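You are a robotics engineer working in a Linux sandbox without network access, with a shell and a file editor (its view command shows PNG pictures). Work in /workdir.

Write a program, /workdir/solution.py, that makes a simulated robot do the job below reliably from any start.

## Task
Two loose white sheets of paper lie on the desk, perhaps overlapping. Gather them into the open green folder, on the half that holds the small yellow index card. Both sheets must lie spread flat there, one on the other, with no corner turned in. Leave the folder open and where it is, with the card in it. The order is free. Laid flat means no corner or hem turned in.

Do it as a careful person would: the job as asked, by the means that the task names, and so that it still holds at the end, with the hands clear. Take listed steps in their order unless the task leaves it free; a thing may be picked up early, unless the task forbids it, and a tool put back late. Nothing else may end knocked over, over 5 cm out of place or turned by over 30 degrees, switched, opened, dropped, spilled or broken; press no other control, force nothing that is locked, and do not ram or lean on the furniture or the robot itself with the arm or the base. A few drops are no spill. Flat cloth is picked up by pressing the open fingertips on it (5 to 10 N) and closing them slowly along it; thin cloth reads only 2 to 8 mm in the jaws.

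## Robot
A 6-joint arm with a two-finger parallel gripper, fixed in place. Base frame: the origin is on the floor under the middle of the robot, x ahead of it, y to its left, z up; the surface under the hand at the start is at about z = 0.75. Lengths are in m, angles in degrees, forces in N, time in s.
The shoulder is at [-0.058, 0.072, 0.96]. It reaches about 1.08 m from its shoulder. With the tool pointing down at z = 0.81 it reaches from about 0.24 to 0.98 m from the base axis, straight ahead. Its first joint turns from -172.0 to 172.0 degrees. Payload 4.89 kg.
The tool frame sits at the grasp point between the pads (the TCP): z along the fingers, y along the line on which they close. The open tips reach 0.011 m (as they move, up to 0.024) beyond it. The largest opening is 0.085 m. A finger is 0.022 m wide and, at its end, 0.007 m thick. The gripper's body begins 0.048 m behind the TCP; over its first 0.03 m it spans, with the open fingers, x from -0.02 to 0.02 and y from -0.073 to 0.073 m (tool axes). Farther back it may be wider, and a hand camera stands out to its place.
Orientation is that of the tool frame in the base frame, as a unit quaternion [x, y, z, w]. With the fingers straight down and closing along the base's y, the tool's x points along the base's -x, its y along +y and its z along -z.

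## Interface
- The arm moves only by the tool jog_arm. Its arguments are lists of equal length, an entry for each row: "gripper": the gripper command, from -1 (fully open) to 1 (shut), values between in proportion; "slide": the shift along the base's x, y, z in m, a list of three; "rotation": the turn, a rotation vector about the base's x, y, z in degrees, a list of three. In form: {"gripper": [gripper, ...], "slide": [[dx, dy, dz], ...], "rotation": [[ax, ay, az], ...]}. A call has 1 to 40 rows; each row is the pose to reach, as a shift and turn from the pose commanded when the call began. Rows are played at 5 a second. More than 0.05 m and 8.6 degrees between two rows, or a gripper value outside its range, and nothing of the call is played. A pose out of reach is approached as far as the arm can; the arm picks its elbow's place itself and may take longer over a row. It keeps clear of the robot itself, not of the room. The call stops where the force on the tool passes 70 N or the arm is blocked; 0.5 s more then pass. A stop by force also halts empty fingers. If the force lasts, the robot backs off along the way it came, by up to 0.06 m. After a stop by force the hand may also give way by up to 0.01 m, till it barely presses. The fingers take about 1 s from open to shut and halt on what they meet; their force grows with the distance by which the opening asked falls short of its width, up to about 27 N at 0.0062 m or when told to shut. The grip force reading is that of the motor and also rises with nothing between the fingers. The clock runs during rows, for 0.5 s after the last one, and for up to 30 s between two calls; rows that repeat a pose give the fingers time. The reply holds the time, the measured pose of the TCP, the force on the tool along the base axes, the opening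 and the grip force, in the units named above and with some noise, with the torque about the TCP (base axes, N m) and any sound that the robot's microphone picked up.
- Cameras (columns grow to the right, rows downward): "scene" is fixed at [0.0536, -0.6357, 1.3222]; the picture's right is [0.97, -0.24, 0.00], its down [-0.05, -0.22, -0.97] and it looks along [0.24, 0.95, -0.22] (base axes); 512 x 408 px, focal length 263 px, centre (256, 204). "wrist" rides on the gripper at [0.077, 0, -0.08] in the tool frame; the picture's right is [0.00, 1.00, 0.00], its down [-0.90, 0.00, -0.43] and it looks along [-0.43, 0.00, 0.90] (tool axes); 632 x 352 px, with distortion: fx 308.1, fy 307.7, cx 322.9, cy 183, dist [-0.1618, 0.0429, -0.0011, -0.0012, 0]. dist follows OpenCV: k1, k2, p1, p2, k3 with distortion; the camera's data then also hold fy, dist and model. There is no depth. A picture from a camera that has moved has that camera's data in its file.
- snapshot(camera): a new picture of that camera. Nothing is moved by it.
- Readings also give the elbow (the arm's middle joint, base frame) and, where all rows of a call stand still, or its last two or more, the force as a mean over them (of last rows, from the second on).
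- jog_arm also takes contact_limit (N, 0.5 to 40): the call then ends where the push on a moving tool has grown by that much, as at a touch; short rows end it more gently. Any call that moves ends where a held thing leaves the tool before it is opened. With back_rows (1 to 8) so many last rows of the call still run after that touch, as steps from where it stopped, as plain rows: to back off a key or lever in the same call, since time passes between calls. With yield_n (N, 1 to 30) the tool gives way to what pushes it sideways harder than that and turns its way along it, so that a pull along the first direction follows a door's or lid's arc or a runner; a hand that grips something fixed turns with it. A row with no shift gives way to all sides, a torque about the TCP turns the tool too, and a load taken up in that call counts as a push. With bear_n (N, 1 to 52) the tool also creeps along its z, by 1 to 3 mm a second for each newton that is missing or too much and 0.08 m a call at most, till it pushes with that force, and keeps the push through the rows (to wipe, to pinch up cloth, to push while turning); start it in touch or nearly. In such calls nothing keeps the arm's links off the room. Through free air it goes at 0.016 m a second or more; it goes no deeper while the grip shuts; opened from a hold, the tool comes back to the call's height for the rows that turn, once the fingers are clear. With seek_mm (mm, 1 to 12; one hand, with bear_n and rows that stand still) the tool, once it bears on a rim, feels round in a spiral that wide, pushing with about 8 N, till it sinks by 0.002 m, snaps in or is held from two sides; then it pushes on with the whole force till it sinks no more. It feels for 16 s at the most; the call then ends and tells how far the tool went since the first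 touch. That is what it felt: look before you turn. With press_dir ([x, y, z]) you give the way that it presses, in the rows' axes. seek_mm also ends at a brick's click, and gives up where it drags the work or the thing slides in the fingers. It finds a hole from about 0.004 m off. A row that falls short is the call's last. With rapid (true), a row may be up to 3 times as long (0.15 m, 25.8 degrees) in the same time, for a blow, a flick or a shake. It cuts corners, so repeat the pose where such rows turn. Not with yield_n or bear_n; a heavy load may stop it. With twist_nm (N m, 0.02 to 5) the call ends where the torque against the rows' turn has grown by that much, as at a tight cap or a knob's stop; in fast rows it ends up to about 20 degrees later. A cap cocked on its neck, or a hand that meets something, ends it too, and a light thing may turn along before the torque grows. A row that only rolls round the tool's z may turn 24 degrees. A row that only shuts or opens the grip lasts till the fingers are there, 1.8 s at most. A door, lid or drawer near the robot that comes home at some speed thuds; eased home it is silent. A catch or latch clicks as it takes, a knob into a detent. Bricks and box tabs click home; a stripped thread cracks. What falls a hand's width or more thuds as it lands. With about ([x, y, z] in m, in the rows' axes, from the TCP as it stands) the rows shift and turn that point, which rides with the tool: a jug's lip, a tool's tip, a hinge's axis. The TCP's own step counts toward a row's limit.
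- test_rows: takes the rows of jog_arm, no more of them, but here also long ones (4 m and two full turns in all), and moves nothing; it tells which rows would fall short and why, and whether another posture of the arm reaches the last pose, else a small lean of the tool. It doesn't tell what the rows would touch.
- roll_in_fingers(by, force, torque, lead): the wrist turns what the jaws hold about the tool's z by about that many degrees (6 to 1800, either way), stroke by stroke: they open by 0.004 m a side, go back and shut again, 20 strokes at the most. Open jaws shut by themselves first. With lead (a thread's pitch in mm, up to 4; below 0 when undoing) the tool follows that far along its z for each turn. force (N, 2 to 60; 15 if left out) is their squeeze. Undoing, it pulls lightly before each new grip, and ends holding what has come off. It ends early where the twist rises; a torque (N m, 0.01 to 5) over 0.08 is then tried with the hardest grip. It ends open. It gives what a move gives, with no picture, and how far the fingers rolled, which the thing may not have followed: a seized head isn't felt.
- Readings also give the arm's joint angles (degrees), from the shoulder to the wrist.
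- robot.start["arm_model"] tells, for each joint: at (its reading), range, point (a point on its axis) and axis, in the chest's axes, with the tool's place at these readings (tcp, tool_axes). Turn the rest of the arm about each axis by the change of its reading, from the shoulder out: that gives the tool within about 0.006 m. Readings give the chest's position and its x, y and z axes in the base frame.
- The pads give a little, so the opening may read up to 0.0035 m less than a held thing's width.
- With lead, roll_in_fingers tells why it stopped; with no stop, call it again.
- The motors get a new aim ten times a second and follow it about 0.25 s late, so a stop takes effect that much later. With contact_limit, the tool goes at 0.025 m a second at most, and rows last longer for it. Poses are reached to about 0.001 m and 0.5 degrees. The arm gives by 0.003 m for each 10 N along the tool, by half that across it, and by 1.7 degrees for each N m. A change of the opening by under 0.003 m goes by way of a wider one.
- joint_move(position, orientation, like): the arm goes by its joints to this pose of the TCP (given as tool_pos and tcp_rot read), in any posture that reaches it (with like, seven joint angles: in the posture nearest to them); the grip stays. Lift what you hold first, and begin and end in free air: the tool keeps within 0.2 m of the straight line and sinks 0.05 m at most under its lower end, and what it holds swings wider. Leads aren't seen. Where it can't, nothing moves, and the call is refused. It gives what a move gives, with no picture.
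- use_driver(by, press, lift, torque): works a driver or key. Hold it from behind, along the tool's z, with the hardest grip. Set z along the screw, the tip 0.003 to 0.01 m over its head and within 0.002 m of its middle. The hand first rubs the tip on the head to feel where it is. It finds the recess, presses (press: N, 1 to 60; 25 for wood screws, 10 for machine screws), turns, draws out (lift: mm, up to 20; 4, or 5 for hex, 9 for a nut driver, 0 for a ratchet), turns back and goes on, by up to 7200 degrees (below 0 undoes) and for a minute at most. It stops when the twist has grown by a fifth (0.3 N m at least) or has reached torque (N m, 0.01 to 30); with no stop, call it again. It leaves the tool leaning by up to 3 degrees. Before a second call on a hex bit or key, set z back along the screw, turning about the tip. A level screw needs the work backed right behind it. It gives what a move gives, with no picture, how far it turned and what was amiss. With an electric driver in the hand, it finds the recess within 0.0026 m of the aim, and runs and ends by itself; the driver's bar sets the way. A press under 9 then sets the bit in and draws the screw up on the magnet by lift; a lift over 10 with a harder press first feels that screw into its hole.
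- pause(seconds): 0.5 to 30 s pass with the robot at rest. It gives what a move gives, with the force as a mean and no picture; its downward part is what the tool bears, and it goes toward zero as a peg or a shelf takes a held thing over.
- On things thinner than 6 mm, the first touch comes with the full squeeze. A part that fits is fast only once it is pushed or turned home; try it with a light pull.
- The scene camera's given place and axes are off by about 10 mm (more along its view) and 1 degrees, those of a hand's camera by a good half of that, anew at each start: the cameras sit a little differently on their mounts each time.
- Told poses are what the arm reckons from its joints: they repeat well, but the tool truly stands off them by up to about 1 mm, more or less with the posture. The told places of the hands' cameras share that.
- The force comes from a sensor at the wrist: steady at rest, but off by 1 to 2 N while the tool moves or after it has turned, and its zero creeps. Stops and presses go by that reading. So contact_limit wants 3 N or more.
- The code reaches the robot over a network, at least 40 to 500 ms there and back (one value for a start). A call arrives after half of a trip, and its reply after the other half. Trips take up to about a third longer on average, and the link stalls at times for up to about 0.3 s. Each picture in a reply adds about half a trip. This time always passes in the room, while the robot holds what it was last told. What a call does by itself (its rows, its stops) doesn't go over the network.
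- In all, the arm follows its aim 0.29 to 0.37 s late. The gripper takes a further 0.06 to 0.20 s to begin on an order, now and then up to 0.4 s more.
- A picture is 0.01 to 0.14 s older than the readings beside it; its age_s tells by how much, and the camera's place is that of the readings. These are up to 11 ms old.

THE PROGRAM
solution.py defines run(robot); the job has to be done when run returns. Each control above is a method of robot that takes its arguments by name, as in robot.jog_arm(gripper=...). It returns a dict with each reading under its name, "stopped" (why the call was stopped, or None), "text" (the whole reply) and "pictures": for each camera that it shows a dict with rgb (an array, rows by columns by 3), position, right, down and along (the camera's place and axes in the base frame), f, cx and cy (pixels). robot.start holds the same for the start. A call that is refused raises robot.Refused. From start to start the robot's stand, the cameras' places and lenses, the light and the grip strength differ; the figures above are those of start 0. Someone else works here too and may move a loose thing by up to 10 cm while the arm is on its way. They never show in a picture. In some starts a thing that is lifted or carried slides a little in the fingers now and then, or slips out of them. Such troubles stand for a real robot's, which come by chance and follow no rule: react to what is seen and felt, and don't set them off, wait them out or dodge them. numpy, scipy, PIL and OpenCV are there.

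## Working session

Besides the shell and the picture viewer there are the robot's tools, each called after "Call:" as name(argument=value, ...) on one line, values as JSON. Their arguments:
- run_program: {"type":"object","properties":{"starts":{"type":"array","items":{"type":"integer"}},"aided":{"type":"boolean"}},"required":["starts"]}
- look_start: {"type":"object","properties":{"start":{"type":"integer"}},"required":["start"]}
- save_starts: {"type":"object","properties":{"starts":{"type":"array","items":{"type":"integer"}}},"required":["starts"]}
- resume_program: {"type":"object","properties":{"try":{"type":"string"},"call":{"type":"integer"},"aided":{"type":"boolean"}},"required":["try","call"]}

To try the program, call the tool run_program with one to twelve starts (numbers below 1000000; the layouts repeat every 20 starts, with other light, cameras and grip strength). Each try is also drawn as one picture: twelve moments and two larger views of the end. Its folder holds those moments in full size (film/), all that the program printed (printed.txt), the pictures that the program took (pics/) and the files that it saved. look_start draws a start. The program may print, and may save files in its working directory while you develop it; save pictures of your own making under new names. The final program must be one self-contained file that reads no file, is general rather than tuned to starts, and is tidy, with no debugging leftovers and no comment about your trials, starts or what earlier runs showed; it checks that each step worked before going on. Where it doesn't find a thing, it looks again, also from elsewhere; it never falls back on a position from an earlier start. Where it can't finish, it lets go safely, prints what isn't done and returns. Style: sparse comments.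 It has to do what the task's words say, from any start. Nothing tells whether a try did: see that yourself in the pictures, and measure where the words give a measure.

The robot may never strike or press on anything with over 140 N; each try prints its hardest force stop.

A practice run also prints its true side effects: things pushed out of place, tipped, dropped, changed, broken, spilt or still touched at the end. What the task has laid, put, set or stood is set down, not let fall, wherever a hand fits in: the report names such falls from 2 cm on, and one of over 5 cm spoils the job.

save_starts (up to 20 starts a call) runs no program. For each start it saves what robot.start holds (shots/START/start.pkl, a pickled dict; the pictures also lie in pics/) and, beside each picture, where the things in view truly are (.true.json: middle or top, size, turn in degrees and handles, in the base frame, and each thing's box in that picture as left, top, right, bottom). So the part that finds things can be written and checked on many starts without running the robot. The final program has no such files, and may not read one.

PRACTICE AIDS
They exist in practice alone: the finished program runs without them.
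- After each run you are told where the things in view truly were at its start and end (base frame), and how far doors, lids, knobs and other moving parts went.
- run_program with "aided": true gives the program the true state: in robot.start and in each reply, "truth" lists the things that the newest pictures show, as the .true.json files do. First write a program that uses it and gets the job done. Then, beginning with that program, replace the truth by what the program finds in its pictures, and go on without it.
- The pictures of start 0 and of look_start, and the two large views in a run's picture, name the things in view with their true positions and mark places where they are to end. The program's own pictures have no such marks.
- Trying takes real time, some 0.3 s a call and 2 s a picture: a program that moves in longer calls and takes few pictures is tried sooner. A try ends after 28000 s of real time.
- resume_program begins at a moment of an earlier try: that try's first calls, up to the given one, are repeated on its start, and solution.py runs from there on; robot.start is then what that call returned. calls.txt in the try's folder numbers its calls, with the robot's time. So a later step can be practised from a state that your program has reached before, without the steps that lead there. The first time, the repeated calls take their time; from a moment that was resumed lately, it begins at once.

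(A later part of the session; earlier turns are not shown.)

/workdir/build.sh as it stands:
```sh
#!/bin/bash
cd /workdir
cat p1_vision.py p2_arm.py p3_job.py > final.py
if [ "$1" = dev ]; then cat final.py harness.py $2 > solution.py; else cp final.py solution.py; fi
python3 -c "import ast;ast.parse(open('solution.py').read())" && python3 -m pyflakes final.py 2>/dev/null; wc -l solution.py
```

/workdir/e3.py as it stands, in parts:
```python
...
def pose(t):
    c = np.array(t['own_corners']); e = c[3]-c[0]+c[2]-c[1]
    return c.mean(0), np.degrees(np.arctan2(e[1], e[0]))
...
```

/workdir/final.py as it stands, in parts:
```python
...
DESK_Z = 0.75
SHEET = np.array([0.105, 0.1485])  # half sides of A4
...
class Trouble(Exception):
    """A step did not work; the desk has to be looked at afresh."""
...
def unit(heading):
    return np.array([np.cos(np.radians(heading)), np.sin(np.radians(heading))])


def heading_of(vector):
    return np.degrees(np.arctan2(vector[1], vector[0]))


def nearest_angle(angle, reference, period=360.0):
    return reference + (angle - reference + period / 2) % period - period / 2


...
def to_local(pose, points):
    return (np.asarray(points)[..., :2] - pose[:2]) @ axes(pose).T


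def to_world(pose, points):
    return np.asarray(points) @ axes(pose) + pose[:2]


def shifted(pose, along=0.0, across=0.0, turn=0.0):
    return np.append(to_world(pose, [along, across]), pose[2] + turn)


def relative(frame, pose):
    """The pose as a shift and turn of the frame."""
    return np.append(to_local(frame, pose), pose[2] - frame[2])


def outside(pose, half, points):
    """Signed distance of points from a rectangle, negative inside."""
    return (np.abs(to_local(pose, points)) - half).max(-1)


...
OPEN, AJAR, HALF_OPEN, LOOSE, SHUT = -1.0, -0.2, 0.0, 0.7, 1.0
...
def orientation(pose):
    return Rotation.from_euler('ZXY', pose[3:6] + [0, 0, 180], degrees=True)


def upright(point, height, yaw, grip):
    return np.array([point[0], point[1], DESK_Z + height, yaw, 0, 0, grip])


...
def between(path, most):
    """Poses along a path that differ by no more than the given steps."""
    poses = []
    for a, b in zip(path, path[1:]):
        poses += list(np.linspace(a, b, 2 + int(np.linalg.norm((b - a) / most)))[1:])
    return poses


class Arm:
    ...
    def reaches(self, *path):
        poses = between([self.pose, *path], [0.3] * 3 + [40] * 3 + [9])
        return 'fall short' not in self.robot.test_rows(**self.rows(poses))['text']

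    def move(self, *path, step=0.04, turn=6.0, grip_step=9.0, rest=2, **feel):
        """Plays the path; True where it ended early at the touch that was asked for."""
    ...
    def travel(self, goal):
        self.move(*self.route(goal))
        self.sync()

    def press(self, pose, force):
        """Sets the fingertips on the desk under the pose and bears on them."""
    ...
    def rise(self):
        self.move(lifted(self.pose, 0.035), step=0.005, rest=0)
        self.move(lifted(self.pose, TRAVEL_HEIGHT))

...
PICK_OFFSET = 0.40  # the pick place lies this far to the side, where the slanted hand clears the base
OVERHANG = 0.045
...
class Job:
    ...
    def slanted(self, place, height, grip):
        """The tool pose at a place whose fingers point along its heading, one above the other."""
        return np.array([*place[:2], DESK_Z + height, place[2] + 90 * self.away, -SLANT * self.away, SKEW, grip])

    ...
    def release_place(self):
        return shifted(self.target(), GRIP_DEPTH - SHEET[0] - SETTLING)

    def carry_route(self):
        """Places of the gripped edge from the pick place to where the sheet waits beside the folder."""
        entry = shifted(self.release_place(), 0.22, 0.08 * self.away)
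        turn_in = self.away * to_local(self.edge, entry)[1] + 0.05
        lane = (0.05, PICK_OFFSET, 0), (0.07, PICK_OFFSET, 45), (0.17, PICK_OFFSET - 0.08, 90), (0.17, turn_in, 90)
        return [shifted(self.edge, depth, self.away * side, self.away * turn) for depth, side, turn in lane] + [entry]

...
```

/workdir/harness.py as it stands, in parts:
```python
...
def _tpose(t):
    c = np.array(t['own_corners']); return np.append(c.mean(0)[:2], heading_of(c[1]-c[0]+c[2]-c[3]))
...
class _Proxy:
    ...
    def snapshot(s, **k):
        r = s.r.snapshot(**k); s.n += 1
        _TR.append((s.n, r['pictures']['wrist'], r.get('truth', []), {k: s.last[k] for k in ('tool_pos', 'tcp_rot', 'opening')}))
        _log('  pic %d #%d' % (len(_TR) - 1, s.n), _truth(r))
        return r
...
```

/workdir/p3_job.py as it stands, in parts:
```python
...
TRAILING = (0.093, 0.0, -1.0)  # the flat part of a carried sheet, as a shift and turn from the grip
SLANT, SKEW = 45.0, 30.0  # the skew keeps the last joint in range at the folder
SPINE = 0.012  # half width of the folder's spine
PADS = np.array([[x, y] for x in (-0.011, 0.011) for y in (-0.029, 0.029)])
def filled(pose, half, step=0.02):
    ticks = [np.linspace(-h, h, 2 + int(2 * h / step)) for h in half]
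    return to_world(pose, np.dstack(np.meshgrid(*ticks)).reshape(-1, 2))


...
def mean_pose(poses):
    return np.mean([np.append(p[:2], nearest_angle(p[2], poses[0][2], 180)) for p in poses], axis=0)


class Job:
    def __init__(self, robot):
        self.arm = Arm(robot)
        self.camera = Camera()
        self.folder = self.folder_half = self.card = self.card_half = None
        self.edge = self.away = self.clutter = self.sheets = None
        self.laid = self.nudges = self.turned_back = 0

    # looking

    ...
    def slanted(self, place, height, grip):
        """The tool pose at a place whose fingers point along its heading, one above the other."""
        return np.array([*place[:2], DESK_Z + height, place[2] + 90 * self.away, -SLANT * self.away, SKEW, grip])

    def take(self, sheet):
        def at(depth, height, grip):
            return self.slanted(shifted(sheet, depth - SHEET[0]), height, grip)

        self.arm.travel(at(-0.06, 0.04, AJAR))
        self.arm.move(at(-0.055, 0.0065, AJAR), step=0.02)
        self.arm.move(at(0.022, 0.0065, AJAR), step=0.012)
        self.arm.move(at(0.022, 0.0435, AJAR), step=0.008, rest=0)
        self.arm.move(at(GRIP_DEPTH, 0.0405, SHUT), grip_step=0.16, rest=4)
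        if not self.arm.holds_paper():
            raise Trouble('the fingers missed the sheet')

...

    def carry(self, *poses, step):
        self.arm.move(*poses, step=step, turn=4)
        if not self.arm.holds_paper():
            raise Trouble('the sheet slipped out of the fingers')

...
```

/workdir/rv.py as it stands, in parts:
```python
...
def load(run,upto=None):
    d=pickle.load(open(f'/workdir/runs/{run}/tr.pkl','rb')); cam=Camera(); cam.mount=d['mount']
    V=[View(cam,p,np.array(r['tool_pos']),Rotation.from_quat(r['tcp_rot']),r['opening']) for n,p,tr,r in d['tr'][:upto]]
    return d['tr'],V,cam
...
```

View /workdir/pics/a.png

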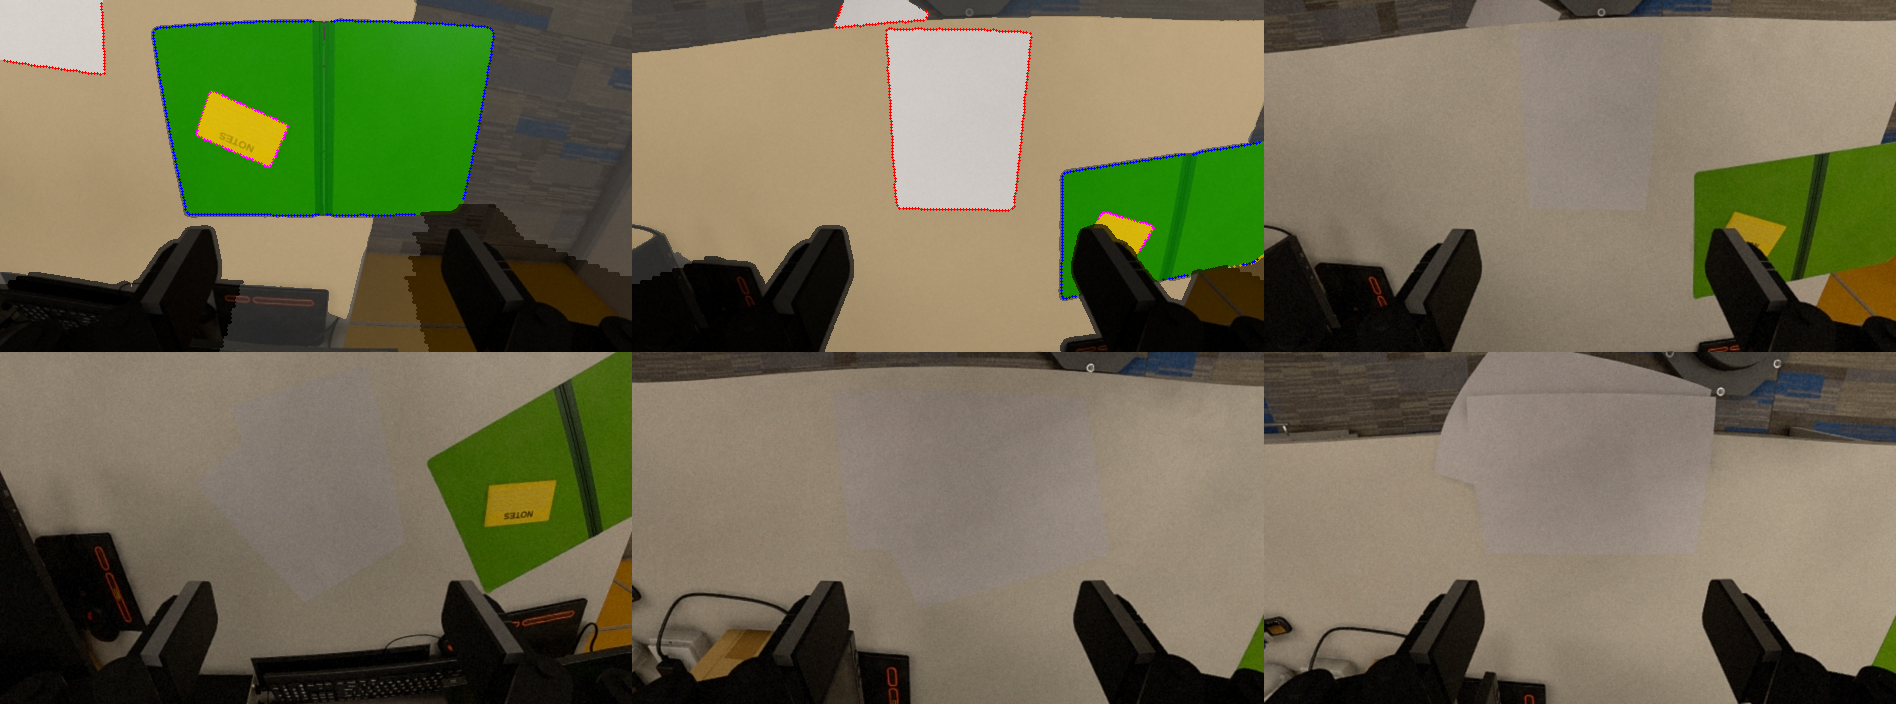

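```bash
cd /workdir && ls runs/012_start22/film; python3 - <<'EOF'
import cv2,glob,numpy as np
fs=sorted(glob.glob('/workdir/runs/012_start22/film/*'))
ims=[cv2.imread(f) for f in fs[5:8]]
print([i.shape for i in ims])
out=[]
for im in ims:
    f=im.astype(np.float32)+2; l=np.log(cv2.GaussianBlur(f,(0,0),1)); t=l[...,0]-l[...,1:].mean(2)
    t=np.clip((t-np.median(t[200:300,250:330]))*900+100,0,255).astype('u1')
    out.append(np.vstack([im,cv2.cvtColor(t,cv2.COLOR_GRAY2BGR)]))
cv2.imwrite('/workdir/pics/a.png',np.hstack(out))
EOF
```

```text
00_0s.png
01_29s.png
02_64s.png
03_93s.png
04_123s.png
05_158s.png
06_215s.png
07_270s.png
08_337s.png
09_420s.png
10_555s.png
11_655s.png
[(400, 640, 3), (400, 640, 3), (400, 640, 3)]
```

View /workdir/pics/a.png

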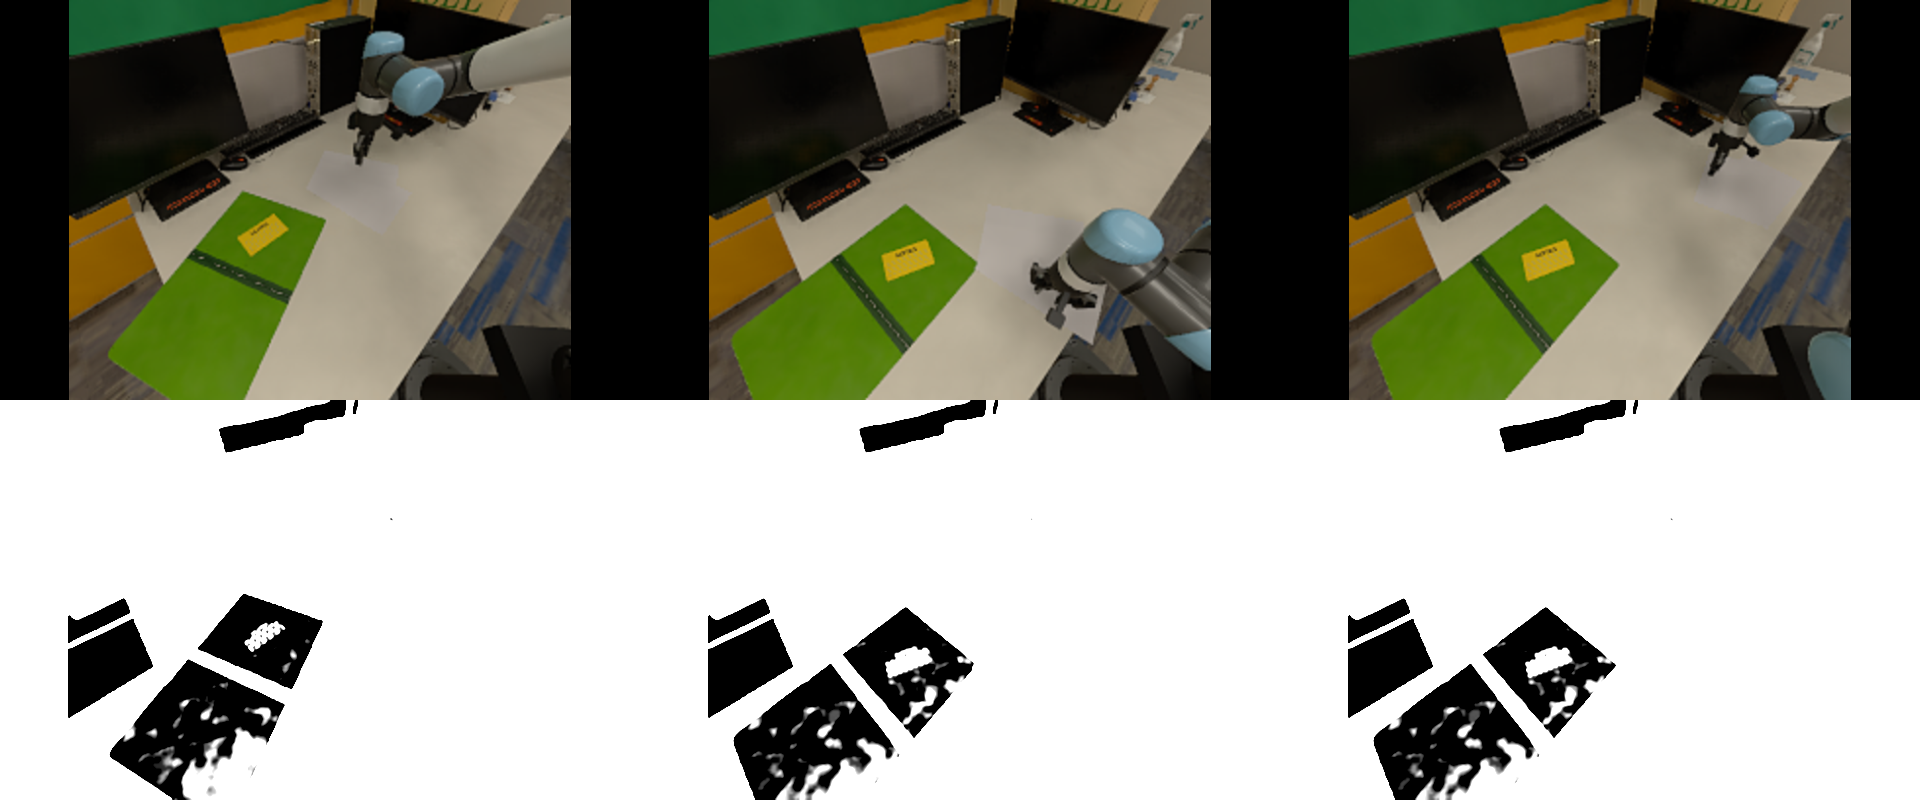

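```bash
cd /workdir && cat > k4.py <<'EOF'
import pickle, numpy as np
exec(open('final.py').read())
d=pickle.load(open('shots/2/start.pkl','rb')); M=d['arm_model']; C=np.array(d['chest position'])
IDX=[0,1,3,4,5,6]
P0=np.array([M['point'][i] for i in IDX],float); AX=np.array([M['axis'][i] for i in IDX],float); AX/=np.linalg.norm(AX,axis=1,keepdims=True); AT=np.array([M['at'][i] for i in IDX]); TA=np.array(M['tool_axes']).T
def rod(a,t):
    K=np.array([[0,-a[2],a[1]],[a[2],0,-a[0]],[-a[1],a[0],0]]); return np.eye(3)+np.sin(t)*K+(1-np.cos(t))*K@K
def fk(q):
    R=np.eye(3); t=np.zeros(3); pts=[]; axs=[]
    for i in range(6):
        p=R@P0[i]+t; a=R@AX[i]; pts.append(p+C); axs.append(a); r=rod(a,np.radians(q[i]-AT[i])); R=r@R; t=r@(t-p)+p
    return R@M['tcp']+t+C,R@TA,np.array(pts),np.array(axs)
def ik(pose,q):
    Rg=orientation(pose).as_matrix(); q=q.copy()
    for _ in range(30):
        P,R,pts,axs=fk(q); E=Rg@R.T; e=np.r_[pose[:3]-P,0.5*np.array([E[2,1]-E[1,2],E[0,2]-E[2,0],E[1,0]-E[0,1]])]
        if np.abs(e).max()<2e-4: return q,True
        J=np.vstack([np.cross(axs,P-pts).T,axs.T]); dq=np.degrees(np.linalg.solve(J.T@J+1e-5*np.eye(6),J.T@e)); q+=dq*min(1,15/np.abs(dq).max())
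    return q,False
class A:
    base=np.array([.06,0])
    def azimuth(s,p): return heading_of(p[:2]-s.base)
def mk(stand=(0,0),df=(0,0,0)):
    j=Job.__new__(Job); j.arm=A(); s=stand[0]*unit(45)+stand[1]*unit(135)
    j.folder=shifted(np.array([.443+s[0]+df[0],.678+s[1]+df[1],-19.+df[2]]),-.1285); j.folder_half=np.array([.245,.1535])
    j.edge=np.append(A.base+(0.2862+stand[0])*unit(45),45.); j.away=-1
    return j
def path(j,skew):
    sheet=shifted(j.edge,SHEET[0]-OVERHANG,-PICK_OFFSET)
    def sl(p,h): x=j.slanted(p,h,1); x[5]=skew; return x
    at=lambda d,h: sl(shifted(sheet,d-SHEET[0]),h)
    r=j.release_place()
    return [at(-.06,.04),at(-.055,.0065),at(.022,.0065),at(.008,.04)]+[sl(p,.048) for p in j.carry_route()]+[sl(shifted(r,.03),.048),sl(r,.034),sl(shifted(r,-.05),.042)]
def joints(ps):
    q=np.array([-62,29,115,98,64,-41.]); Q=[]; ok=True
    for p in [ps[0]]+between(ps,[.04]*3+[8]*3+[9]):
        q,o=ik(p,q); ok&=o; Q.append(q)
    return np.array(Q),ok
if __name__=='__main__':
    print([M['range'][i] for i in IDX])
    for st in ((0,0),(0,.05),(-.05,.05),(-.05,.1),(-.1,.1),(-.1,0),(.05,0),(.05,.1),(0,-.1),(0,.15)):
        for sk in (30,45):
            Q,ok=joints(path(mk(st),sk)); print(st,sk,ok,Q.min(0).round(),Q.max(0).round())
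    for df in ((-.08,-.03,-19),(-.1,0,0),(-.07,-.07,0),(0,-.1,0),(0,0,-20),(0,0,20),(.07,.07,0),(.1,0,20)):
        for sk in (30,45,55):
            Q,ok=joints(path(mk((-.05,.05),df),sk)); print(df,sk,ok,Q.min(0).round(),Q.max(0).round())
EOF
python3 k4.py
```

```text
[[-170.0, 170.0], [-95.0, 112.0], [2.0, 164.0], [-66.0, 273.0], [-170.0, 170.0], [-175.0, 175.0]]
(0, 0) 30 True [-56.  29.  90. 100.  38. -37.] [ 73.  56. 144. 239. 131. 159.]
(0, 0) 45 True [-52.  32.  95.  84.  30. -40.] [ 71.  59. 146. 263. 121. 146.]
(0, 0.05) 30 True [-56.  29.  84. 100.  38. -37.] [ 77.  58. 144. 239. 135. 168.]
(0, 0.05) 45 True [-52.  32.  89.  84.  30. -40.] [ 75.  61. 146. 263. 129. 153.]
(-0.05, 0.05) 30 True [-62.  27.  92.  98.  38. -41.] [ 79.  55. 151. 250. 136. 171.]
(-0.05, 0.05) 45 True [-58.  30.  97.  83.  30. -43.] [ 78.  65. 153. 278. 130. 154.]
(-0.05, 0.1) 30 True [-62.  27.  85.  98.  38. -41.] [ 83.  57. 151. 250. 139. 181.]
(-0.05, 0.1) 45 True [-58.  30.  90.  83.  30. -43.] [ 81.  65. 153. 278. 137. 163.]
(-0.1, 0.1) 30 True [-67.  24.  92.  95.  38. -45.] [ 86.  58. 158. 267. 140. 186.]
(-0.1, 0.1) 45 True [-63.  27.  97.  82.  30. -46.] [ 84.  82. 160. 301. 140. 168.]
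(-0.1, 0) 30 True [-67.  24. 105.  95.  38. -45.] [ 78.  58. 158. 267. 132. 162.]
(-0.1, 0) 45 True [-63.  27. 103.  82.  30. -46.] [ 76.  82. 160. 300. 124. 148.]
(0.05, 0) 30 True [-51.  30.  82. 103.  38. -32.] [ 71.  60. 136. 230. 131. 158.]
(0.05, 0) 45 True [-47.  35.  87.  85.  30. -37.] [ 69.  62. 139. 252. 121. 145.]
(0.05, 0.1) 30 True [-51.  30.  68. 103.  38. -32.] [ 78.  64. 136. 230. 138. 174.]
(0.05, 0.1) 45 True [-47.  35.  74.  85.  30. -37.] [ 77.  66. 139. 252. 133. 158.]
(0, -0.1) 30 True [-56.  29. 100. 100.  38. -37.] [ 65.  53. 144. 239. 124. 148.]
(0, -0.1) 45 True [-52.  32.  98.  84.  30. -40.] [ 61.  57. 146. 263. 112. 139.]
(0, 0.15) 30 True [-56.  29.  69. 100.  38. -37.] [ 84.  63. 144. 239. 140. 186.]
(0, 0.15) 45 True [-52.  32.  75.  84.  30. -40.] [ 82.  65. 146. 263. 140. 168.]
(-0.08, -0.03, -19) 30 True [-62.  27.  79.  98.  38. -41.] [ 86.  55. 151. 250. 142. 198.]
(-0.08, -0.03, -19) 45 True [-58.  30.  86.  83.  30. -43.] [ 86.  65. 153. 278. 144. 179.]
(-0.08, -0.03, -19) 55 True [-55.  32.  88.  73.  24. -44.] [ 86.  76. 153. 294. 143. 165.]
(-0.1, 0, 0) 30 True [-62.  27.  91.  98.  38. -41.] [ 88.  53. 151. 250. 140. 186.]
(-0.1, 0, 0) 45 True [-58.  30.  96.  83.  30. -43.] [ 87.  65. 153. 278. 139. 167.]
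(-0.1, 0, 0) 55 True [-55.  32.  92.  73.  24. -44.] [ 86.  76. 153. 294. 135. 155.]
(-0.07, -0.07, 0) 30 True [-62.  27. 105.  98.  38. -41.] [ 85.  49. 151. 250. 136. 171.]
(-0.07, -0.07, 0) 45 True [-58.  30. 101.  83.  30. -43.] [ 83.  65. 153. 278. 130. 154.]
(-0.07, -0.07, 0) 55 True [-55.  32.  92.  73.  24. -44.] [ 82.  76. 153. 294. 123. 146.]
(0, -0.1, 0) 30 True [-62.  27. 110.  98.  38. -41.] [ 78.  49. 151. 250. 132. 160.]
(0, -0.1, 0) 45 True [-58.  30. 101.  83.  30. -43.] [ 75.  65. 153. 278. 123. 148.]
(0, -0.1, 0) 55 True [-55.  32.  92.  73.  24. -44.] [ 72.  76. 153. 294. 115. 141.]
(0, 0, -20) 30 True [-62.  27.  71.  98.  38. -41.] [ 80.  60. 151. 251. 141. 190.]
(0, 0, -20) 45 True [-58.  30.  78.  83.  30. -43.] [ 80.  65. 153. 278. 141. 171.]
(0, 0, -20) 55 True [-55.  32.  80.  73.  24. -44.] [ 79.  76. 153. 294. 138. 159.]
(0, 0, 20) 30 True [-62.  27. 107.  98.  38. -41.] [ 75.  52. 151. 250. 136. 171.]
(0, 0, 20) 45 True [-58.  30. 101.  83.  30. -43.] [ 70.  65. 153. 278. 130. 154.]
(0, 0, 20) 55 True [-55.  32.  92.  73.  24. -44.] [ 66.  76. 153. 294. 122. 145.]
(0.07, 0.07, 0) 30 True [-62.  27.  75.  98.  38. -41.] [ 75.  62. 151. 250. 136. 171.]
(0.07, 0.07, 0) 45 True [-58.  30.  81.  83.  30. -43.] [ 73.  65. 153. 278. 130. 154.]
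(0.07, 0.07, 0) 55 True [-55.  32.  83.  73.  24. -44.] [ 71.  76. 153. 294. 122. 145.]
(0.1, 0, 20) 30 True [-62.  27.  97.  98.  38. -41.] [ 65.  54. 151. 250. 129. 156.]
(0.1, 0, 20) 45 True [-58.  30.  97.  83.  30. -43.] [ 59.  65. 153. 278. 117. 143.]
(0.1, 0, 20) 55 True [-55.  32.  92.  73.  24. -44.] [ 56.  76. 153. 294. 104. 136.]
```

```bash
cd /workdir && cat > k5.py <<'EOF'
from k4 import *
def route(self,depth=0.17,th=90):
    entry = shifted(self.release_place(), 0.22, 0.08 * self.away)
    turn_in = self.away * to_local(self.edge, entry)[1] + 0.05
    lane = (0.05, PICK_OFFSET, 0), (0.07, PICK_OFFSET, 45), (depth, PICK_OFFSET - 0.08, th), (depth, turn_in+0.12, th), (depth+0.02,turn_in,self.away*(entry[2]-self.edge[2]))
    return [shifted(self.edge, depth, self.away * side, self.away * turn) for depth, side, turn in lane] + [entry]
for depth,th in ((0.17,90),(0.17,75),(0.20,90),(0.23,90)):
  Job.carry_route=lambda s: route(s,depth,th); print('depth',depth,th)
  for st,df in [(s,(0,0,0)) for s in ((0,0),(0,.05),(-.05,.05),(-.05,.1),(-.1,.1),(0,.15))]+[((-.05,.05),d) for d in ((-.08,-.03,-19),(-.1,0,0))]:
    out=''
    for sk in (22,30,38,46,54):
        Q,ok=joints(path(mk(st,df),sk)); out+='  | %d j3 %d j4 %d j6 %d@%d%s'%(sk,Q[:,2].max(),Q[:,3].max(),Q[:,5].max(),len(Q)-Q[:,5].argmax(),'' if ok else ' NO')
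    print('%-30s'%str((st,df)),out)
EOF
python3 k5.py
```

```text
depth 0.17 90
((0, 0), (0, 0, 0))              | 22 j3 143 j4 230 j6 163@1  | 30 j3 145 j4 243 j6 155@1  | 38 j3 147 j4 255 j6 149@1  | 46 j3 148 j4 267 j6 144@1  | 54 j3 147 j4 277 j6 139@1
((0, 0.05), (0, 0, 0))           | 22 j3 141 j4 230 j6 167@1  | 30 j3 143 j4 238 j6 159@1  | 38 j3 145 j4 251 j6 152@1  | 46 j3 146 j4 264 j6 146@1  | 54 j3 146 j4 276 j6 142@1
((-0.05, 0.05), (0, 0, 0))       | 22 j3 148 j4 236 j6 170@1  | 30 j3 150 j4 250 j6 162@1  | 38 j3 152 j4 265 j6 154@1  | 46 j3 153 j4 279 j6 148@1  | 54 j3 152 j4 292 j6 143@1
((-0.05, 0.1), (0, 0, 0))        | 22 j3 148 j4 236 j6 174@1  | 30 j3 150 j4 250 j6 166@1  | 38 j3 152 j4 265 j6 158@1  | 46 j3 153 j4 279 j6 151@1  | 54 j3 152 j4 292 j6 145@1
((-0.1, 0.1), (0, 0, 0))         | 22 j3 155 j4 249 j6 178@1  | 30 j3 158 j4 267 j6 169@1  | 38 j3 159 j4 285 j6 161@1  | 46 j3 159 j4 302 j6 153@1  | 54 j3 158 j4 317 j6 147@1
((0, 0.15), (0, 0, 0))           | 22 j3 141 j4 230 j6 175@1  | 30 j3 143 j4 238 j6 167@1  | 38 j3 145 j4 251 j6 159@1  | 46 j3 146 j4 264 j6 152@1  | 54 j3 146 j4 276 j6 146@1
((-0.05, 0.05), (-0.08, -0.03, -19))   | 22 j3 148 j4 236 j6 205@1  | 30 j3 150 j4 250 j6 197@1  | 38 j3 152 j4 265 j6 188@1  | 46 j3 153 j4 279 j6 177@1  | 54 j3 152 j4 292 j6 166@1
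((-0.05, 0.05), (-0.1, 0, 0))    | 22 j3 148 j4 236 j6 181@1  | 30 j3 150 j4 250 j6 173@1  | 38 j3 152 j4 265 j6 164@1  | 46 j3 153 j4 279 j6 156@1  | 54 j3 152 j4 292 j6 149@1
depth 0.17 75
((0, 0), (0, 0, 0))              | 22 j3 145 j4 236 j6 163@1  | 30 j3 148 j4 247 j6 155@1  | 38 j3 149 j4 259 j6 149@1  | 46 j3 149 j4 270 j6 144@1  | 54 j3 149 j4 277 j6 139@1
((0, 0.05), (0, 0, 0))           | 22 j3 145 j4 236 j6 167@1  | 30 j3 147 j4 248 j6 159@1  | 38 j3 149 j4 259 j6 152@1  | 46 j3 150 j4 271 j6 146@1  | 54 j3 149 j4 280 j6 142@1
((-0.05, 0.05), (0, 0, 0))       | 22 j3 153 j4 247 j6 170@1  | 30 j3 155 j4 261 j6 162@1  | 38 j3 156 j4 276 j6 154@1  | 46 j3 156 j4 288 j6 148@1  | 54 j3 156 j4 299 j6 143@1
((-0.05, 0.1), (0, 0, 0))        | 22 j3 153 j4 248 j6 174@1  | 30 j3 155 j4 261 j6 166@1  | 38 j3 156 j4 276 j6 158@1  | 46 j3 156 j4 288 j6 151@1  | 54 j3 156 j4 299 j6 145@1
((-0.1, 0.1), (0, 0, 0))         | 22 j3 160 j4 265 j6 178@1  | 30 j3 162 j4 284 j6 169@1  | 38 j3 163 j4 303 j6 161@1  | 46 j3 163 j4 318 j6 153@1  | 54 j3 164 j4 332 j6 147@1
((0, 0.15), (0, 0, 0))           | 22 j3 145 j4 236 j6 175@1  | 30 j3 148 j4 247 j6 167@1  | 38 j3 149 j4 259 j6 159@1  | 46 j3 149 j4 271 j6 152@1  | 54 j3 149 j4 281 j6 146@1
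((-0.05, 0.05), (-0.08, -0.03, -19))   | 22 j3 153 j4 248 j6 205@1  | 30 j3 155 j4 261 j6 197@1  | 38 j3 156 j4 276 j6 188@1  | 46 j3 156 j4 288 j6 177@1  | 54 j3 156 j4 299 j6 166@1
((-0.05, 0.05), (-0.1, 0, 0))    | 22 j3 153 j4 247 j6 181@1  | 30 j3 155 j4 261 j6 173@1  | 38 j3 156 j4 275 j6 164@1  | 46 j3 156 j4 289 j6 156@1  | 54 j3 156 j4 299 j6 149@1
depth 0.2 90
((0, 0), (0, 0, 0))              | 22 j3 140 j4 227 j6 163@1  | 30 j3 141 j4 237 j6 155@1  | 38 j3 142 j4 249 j6 149@1  | 46 j3 143 j4 260 j6 144@1  | 54 j3 143 j4 270 j6 139@1
((0, 0.05), (0, 0, 0))           | 22 j3 140 j4 227 j6 167@1  | 30 j3 139 j4 233 j6 159@1  | 38 j3 141 j4 245 j6 152@1  | 46 j3 142 j4 257 j6 146@1  | 54 j3 142 j4 268 j6 142@1
((-0.05, 0.05), (0, 0, 0))       | 22 j3 145 j4 233 j6 170@1  | 30 j3 146 j4 243 j6 162@1  | 38 j3 148 j4 256 j6 154@1  | 46 j3 149 j4 270 j6 148@1  | 54 j3 149 j4 282 j6 143@1
((-0.05, 0.1), (0, 0, 0))        | 22 j3 145 j4 233 j6 174@1  | 30 j3 146 j4 243 j6 166@1  | 38 j3 148 j4 256 j6 158@1  | 46 j3 149 j4 270 j6 151@1  | 54 j3 149 j4 282 j6 145@1
((-0.1, 0.1), (0, 0, 0))         | 22 j3 151 j4 240 j6 178@1  | 30 j3 153 j4 256 j6 169@1  | 38 j3 155 j4 271 j6 161@1  | 46 j3 155 j4 287 j6 153@1  | 54 j3 155 j4 301 j6 147@1
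((0, 0.15), (0, 0, 0))           | 22 j3 140 j4 227 j6 175@1  | 30 j3 139 j4 233 j6 167@1  | 38 j3 141 j4 245 j6 159@1  | 46 j3 142 j4 257 j6 152@1  | 54 j3 142 j4 268 j6 146@1
((-0.05, 0.05), (-0.08, -0.03, -19))   | 22 j3 145 j4 233 j6 205@1  | 30 j3 146 j4 243 j6 197@1  | 38 j3 148 j4 256 j6 188@1  | 46 j3 149 j4 270 j6 177@1  | 54 j3 149 j4 282 j6 166@1
((-0.05, 0.05), (-0.1, 0, 0))    | 22 j3 145 j4 233 j6 181@1  | 30 j3 146 j4 243 j6 173@1  | 38 j3 148 j4 256 j6 164@1  | 46 j3 149 j4 269 j6 156@1  | 54 j3 149 j4 282 j6 149@1
depth 0.23 90
((0, 0), (0, 0, 0))              | 22 j3 139 j4 226 j6 163@1  | 30 j3 138 j4 232 j6 155@1  | 38 j3 138 j4 243 j6 149@1  | 46 j3 139 j4 253 j6 144@1  | 54 j3 139 j4 263 j6 139@1
((0, 0.05), (0, 0, 0))           | 22 j3 139 j4 226 j6 167@1  | 30 j3 138 j4 230 j6 159@1  | 38 j3 137 j4 240 j6 152@1  | 46 j3 138 j4 251 j6 146@1  | 54 j3 138 j4 262 j6 142@1
((-0.05, 0.05), (0, 0, 0))       | 22 j3 145 j4 231 j6 170@1  | 30 j3 144 j4 236 j6 162@1  | 38 j3 144 j4 249 j6 154@1  | 46 j3 145 j4 262 j6 148@1  | 54 j3 145 j4 273 j6 143@1
((-0.05, 0.1), (0, 0, 0))        | 22 j3 145 j4 231 j6 174@1  | 30 j3 144 j4 236 j6 166@1  | 38 j3 144 j4 249 j6 158@1  | 46 j3 145 j4 262 j6 151@1  | 54 j3 145 j4 273 j6 145@1
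((-0.1, 0.1), (0, 0, 0))         | 22 j3 149 j4 237 j6 178@1  | 30 j3 149 j4 247 j6 169@1  | 38 j3 151 j4 262 j6 161@1  | 46 j3 151 j4 276 j6 153@1  | 54 j3 151 j4 288 j6 147@1
((0, 0.15), (0, 0, 0))           | 22 j3 139 j4 226 j6 175@1  | 30 j3 138 j4 230 j6 167@1  | 38 j3 137 j4 239 j6 159@1  | 46 j3 137 j4 251 j6 152@1  | 54 j3 138 j4 262 j6 146@1
((-0.05, 0.05), (-0.08, -0.03, -19))   | 22 j3 145 j4 231 j6 205@1  | 30 j3 144 j4 236 j6 197@1  | 38 j3 144 j4 249 j6 188@1  | 46 j3 145 j4 262 j6 177@1  | 54 j3 145 j4 273 j6 166@1
((-0.05, 0.05), (-0.1, 0, 0))    | 22 j3 145 j4 231 j6 181@1  | 30 j3 144 j4 236 j6 173@1  | 38 j3 143 j4 249 j6 164@1  | 46 j3 145 j4 262 j6 156@1  | 54 j3 145 j4 273 j6 149@1
```

```bash
cd /workdir && python3 - <<'EOF'
s=open('p3_job.py').read()
s=s.replace('''SLANT, SKEW = 45.0, 30.0  # the skew keeps the last joint in range at the folder
''','''SLANT = 45.0
SKEWS = (30, 38, 46, 54)  # turns about the line of closing that keep the wrist in range at the folder
''')
s=s.replace("-SLANT * self.away, SKEW, grip])","-SLANT * self.away, self.skew, grip])")
s=s.replace('''        self.laid = self.nudges = self.turned_back = 0
''','''        self.laid = self.nudges = self.turned_back = 0
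        self.skew = SKEWS[0]
''')
s=s.replace('''        self.arm.travel(at(-0.06, 0.04, AJAR))
''','''        for self.skew in SKEWS:
            places = self.carry_route() + [shifted(self.release_place(), -0.065)]
            if self.arm.reaches(*self.arm.route(at(-0.06, 0.04, AJAR)), at(0.022, 0.0065, AJAR),
                                *[self.slanted(place, 0.04, AJAR) for place in places]):
                break
        else:
            raise Trouble('the arm cannot carry a sheet to the folder')
        self.arm.travel(at(-0.06, 0.04, AJAR))
''')
a=s.index("        turn_in = self.away"); b=s.index("    def carry(self")
s=s[:a]+'''        _, side, turn = self.away * relative(self.edge, entry)
        depth = 0.17 + 0.0025 * (self.skew - SKEWS[0])
        lane = [(0.05, PICK_OFFSET, 0), (0.07, PICK_OFFSET, 45), (depth, PICK_OFFSET - 0.08, 90),
                (depth, side + 0.17, 90), (depth + 0.02, side + 0.05, turn)]
        return [shifted(self.edge, *np.multiply(place, [1, self.away, self.away])) for place in lane] + [entry]

'''+s[b:]
open('p3_job.py','w').write(s)
EOF
grep -n "" runs/012_start22/calls.txt | sed -n 70,78p
cat > x_part.py <<'EOF'

def _sheets(r): return [_tpose(t) for t in r['truth'] if t['name'] == 'sheet of paper']
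def _run(p):
    p.start = {'arm_model': {'point': [[0.06, 0, 0]]}, 'chest position': [0, 0, 0], **p.start}
    j = Job(p); arm = j.arm
    def state(tag):
        arm.travel(upright(np.array([0.55, 0.33]), 0.3, 40, OPEN))
        S = _sheets(p.snapshot(camera='wrist'))
        for s in S: s[2] = nearest_angle(s[2], -25, 180)
        print(tag, [np.round(s, 3).tolist() for s in S], 'rel', np.round(relative(S[1], S[0]), 3), 'overlap %.2f' % (outside(S[0], SHEET, filled(S[1], SHEET, 0.005)) < 0).mean())
        return S
    S = state('start')
    def drag(i, spot, shift):
        a = shifted(S[i], *spot); a[2] = nearest_angle(a[2], arm.azimuth(a), 90)
        arm.press(upright(a, 0.012, a[2], HALF_OPEN), 6); h = arm.pose[2] - DESK_Z
        arm.move(upright(a[:2] + shift, h, a[2], HALF_OPEN), step=0.016, bear_n=6); arm.rise()
    drag(0, (0.07, 0.11), np.array([0.04, -0.04])); S = state('upper far corner')
    drag(1, (-0.07, -0.11), np.array([-0.03, -0.03])); S = state('lower far corner')
    for k in range(4):
        best = None
        spots = filled(mean_pose(S), SHEET + 0.06, 0.004)
        for yaw in np.arange(0, 360, 10.):
            for w in (0.024, 0.032, 0.042, 0.052):
                pad = np.array([[x, w / 2 + y] for x in (-0.011, 0.011) for y in (0, 0.008)])
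                o = to_world(np.array([0, 0, yaw]), pad)
                m = np.min([np.minimum(-outside(S[i], SHEET, spots[:, None] + s * o).max(1), outside(S[1 - i], SHEET, spots[:, None] + s * o).min(1)) for i, s in ((0, 1), (1, -1))], axis=0)
                if m.max() > 0.003:
                    moved = S[0] + np.append((0.08 - w) * unit(yaw + 90), 0)
                    f = (outside(moved, SHEET, filled(S[1], SHEET, 0.005)) < 0).mean()
                    if best is None or f < best[0]: best = (f, spots[m.argmax()], yaw, w, m.max())
        print('plan', best)
        if best is None: break
        f, c, yaw, w, m = best; yaw = nearest_angle(yaw, arm.azimuth(c), 180); g = 1 - w / 0.0425
        arm.press(upright(c, 0.012, yaw, g), 6); h = arm.pose[2] - DESK_Z
        arm.move(upright(c, h - 0.008, yaw, -0.9), grip_step=0.08, bear_n=6); arm.rise()
        S = state('stroke')
EOF
./build.sh dev x_part.py
```

```text
70:70 150.8 s jog_arm
71:71 154.7 s jog_arm
72:72 155.9 s jog_arm
73:73 157.6 s jog_arm
74:74 161.0 s jog_arm
75:75 163.7 s jog_arm
76:76 163.8 s snapshot
77:77 167.3 s jog_arm
78:78 167.4 s snapshot
997 solution.py
```

Call:
resume_program(try="012_start22", call=74, aided=true)

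```text
start 22: the program ran to its end; ended at 272 s after 50 calls; force stops 0; side effects: none; picture: runs/013_start22/film.png
truly, at the start (base frame, m): sheet of paper middle [0.633, 0.47, 0.751], its own corners [[0.455, 0.433, 0.75], [0.608, 0.29, 0.75], [0.811, 0.508, 0.752], [0.657, 0.651, 0.751]], 100% lying open; open folder top [0.372, 0.679, 0.751], turned -19.0 degrees; sheet of paper middle [0.778, 0.323, 0.751], its own corners [[0.601, 0.285, 0.75], [0.756, 0.143, 0.75], [0.956, 0.362, 0.751], [0.801, 0.504, 0.752]], 100% lying open; right monitor power key middle [0.824, 0.024, 0.866], slid to -0.0 (shut 0.0, open 0.002); right monitor brighter key middle [0.844, 0.041, 0.867], slid to -0.0 (shut 0.0, open 0.002); right monitor dimmer key middle [0.86, 0.055, 0.868], slid to -0.0 (shut 0.0, open 0.002)
truly, at the end (base frame, m): sheet of paper middle [0.702, 0.335, 0.75], its own corners [[0.562, 0.219, 0.75], [0.764, 0.164, 0.75], [0.843, 0.45, 0.751], [0.641, 0.506, 0.75]], 100% lying open; open folder top [0.372, 0.679, 0.751], turned -19.0 degrees; sheet of paper middle [0.488, 0.333, 0.75], its own corners [[0.309, 0.296, 0.75], [0.463, 0.153, 0.75], [0.666, 0.369, 0.75], [0.513, 0.513, 0.75]], 100% lying open
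truly, parts that move: right monitor power key slides from 0 (shut) to 2 (open) mm: -0 at the start, -0 to -0 on the way, -0 at the end; right monitor brighter key slides from 0 (shut) to 2 (open) mm: -0 at the start, -0 to -0 on the way, -0 at the end; right monitor dimmer key slides from 0 (shut) to 2 (open) mm: -0 at the start, -0 to -0 on the way, -0 at the end; folder cover turns from 0 (shut) to 180 (open) degrees: 180 at the start, 180 to 180 on the way, 180 at the end; left monitor screen turns from 0 (shut) to 12 (open) degrees: 0 at the start, 0 to 0 on the way, 0 at the end; menu key slides from 0 (shut) to 3 (open) mm: -0 at the start, -0 to -0 on the way, -0 at the end; right ctrl key slides from 0 (shut) to 3 (open) mm: -0 at the start, -0 to -0 on the way, -0 at the end; left key slides from 0 (shut) to 3 (open) mm: -0 at the start, -0 to -0 on the way, -0 at the end
start [[0.632, 0.397, -14.896], [0.558, 0.391, -35.506]] rel [ 0.056  0.048 20.61 ] overlap 0.61
upper far corner [[0.671, 0.358, -14.931], [0.586, 0.365, -40.749]] rel [ 0.069  0.049 25.818] overlap 0.57
lower far corner [[0.64, 0.329, -14.368], [0.554, 0.336, -40.365]] rel [ 0.069  0.05  25.997] overlap 0.57
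plan (np.float64(0.44821162444113266), array([0.5729184 , 0.19515631]), np.float64(290.0), 0.052, np.float64(0.0030445000157062196))
stroke [[0.654, 0.334, -14.764], [0.544, 0.332, -42.2]] rel [ 0.079  0.075 27.436] overlap 0.46
plan (np.float64(0.33681073025335323), array([0.60276539, 0.47735915]), np.float64(260.0), 0.052, np.float64(0.0034056648708241932))
stroke [[0.668, 0.331, -14.598], [0.531, 0.333, -41.532]] rel [ 0.104  0.09  26.934] overlap 0.34
plan (np.float64(0.15424739195231), array([0.59670891, 0.47499975]), np.float64(290.0), 0.024, np.float64(0.003586031353163821))
stroke [[0.688, 0.339, -16.02], [0.504, 0.325, -42.007]] rel [ 0.128  0.134 25.987] overlap 0.17
plan (np.float64(0.040983606557377046), array([0.56072666, 0.24028655]), np.float64(250.0), 0.032, np.float64(0.005094747042019454))
stroke [[0.702, 0.335, -15.363], [0.488, 0.333, -43.072]] rel [ 0.156  0.148 27.709] overlap 0.08
```

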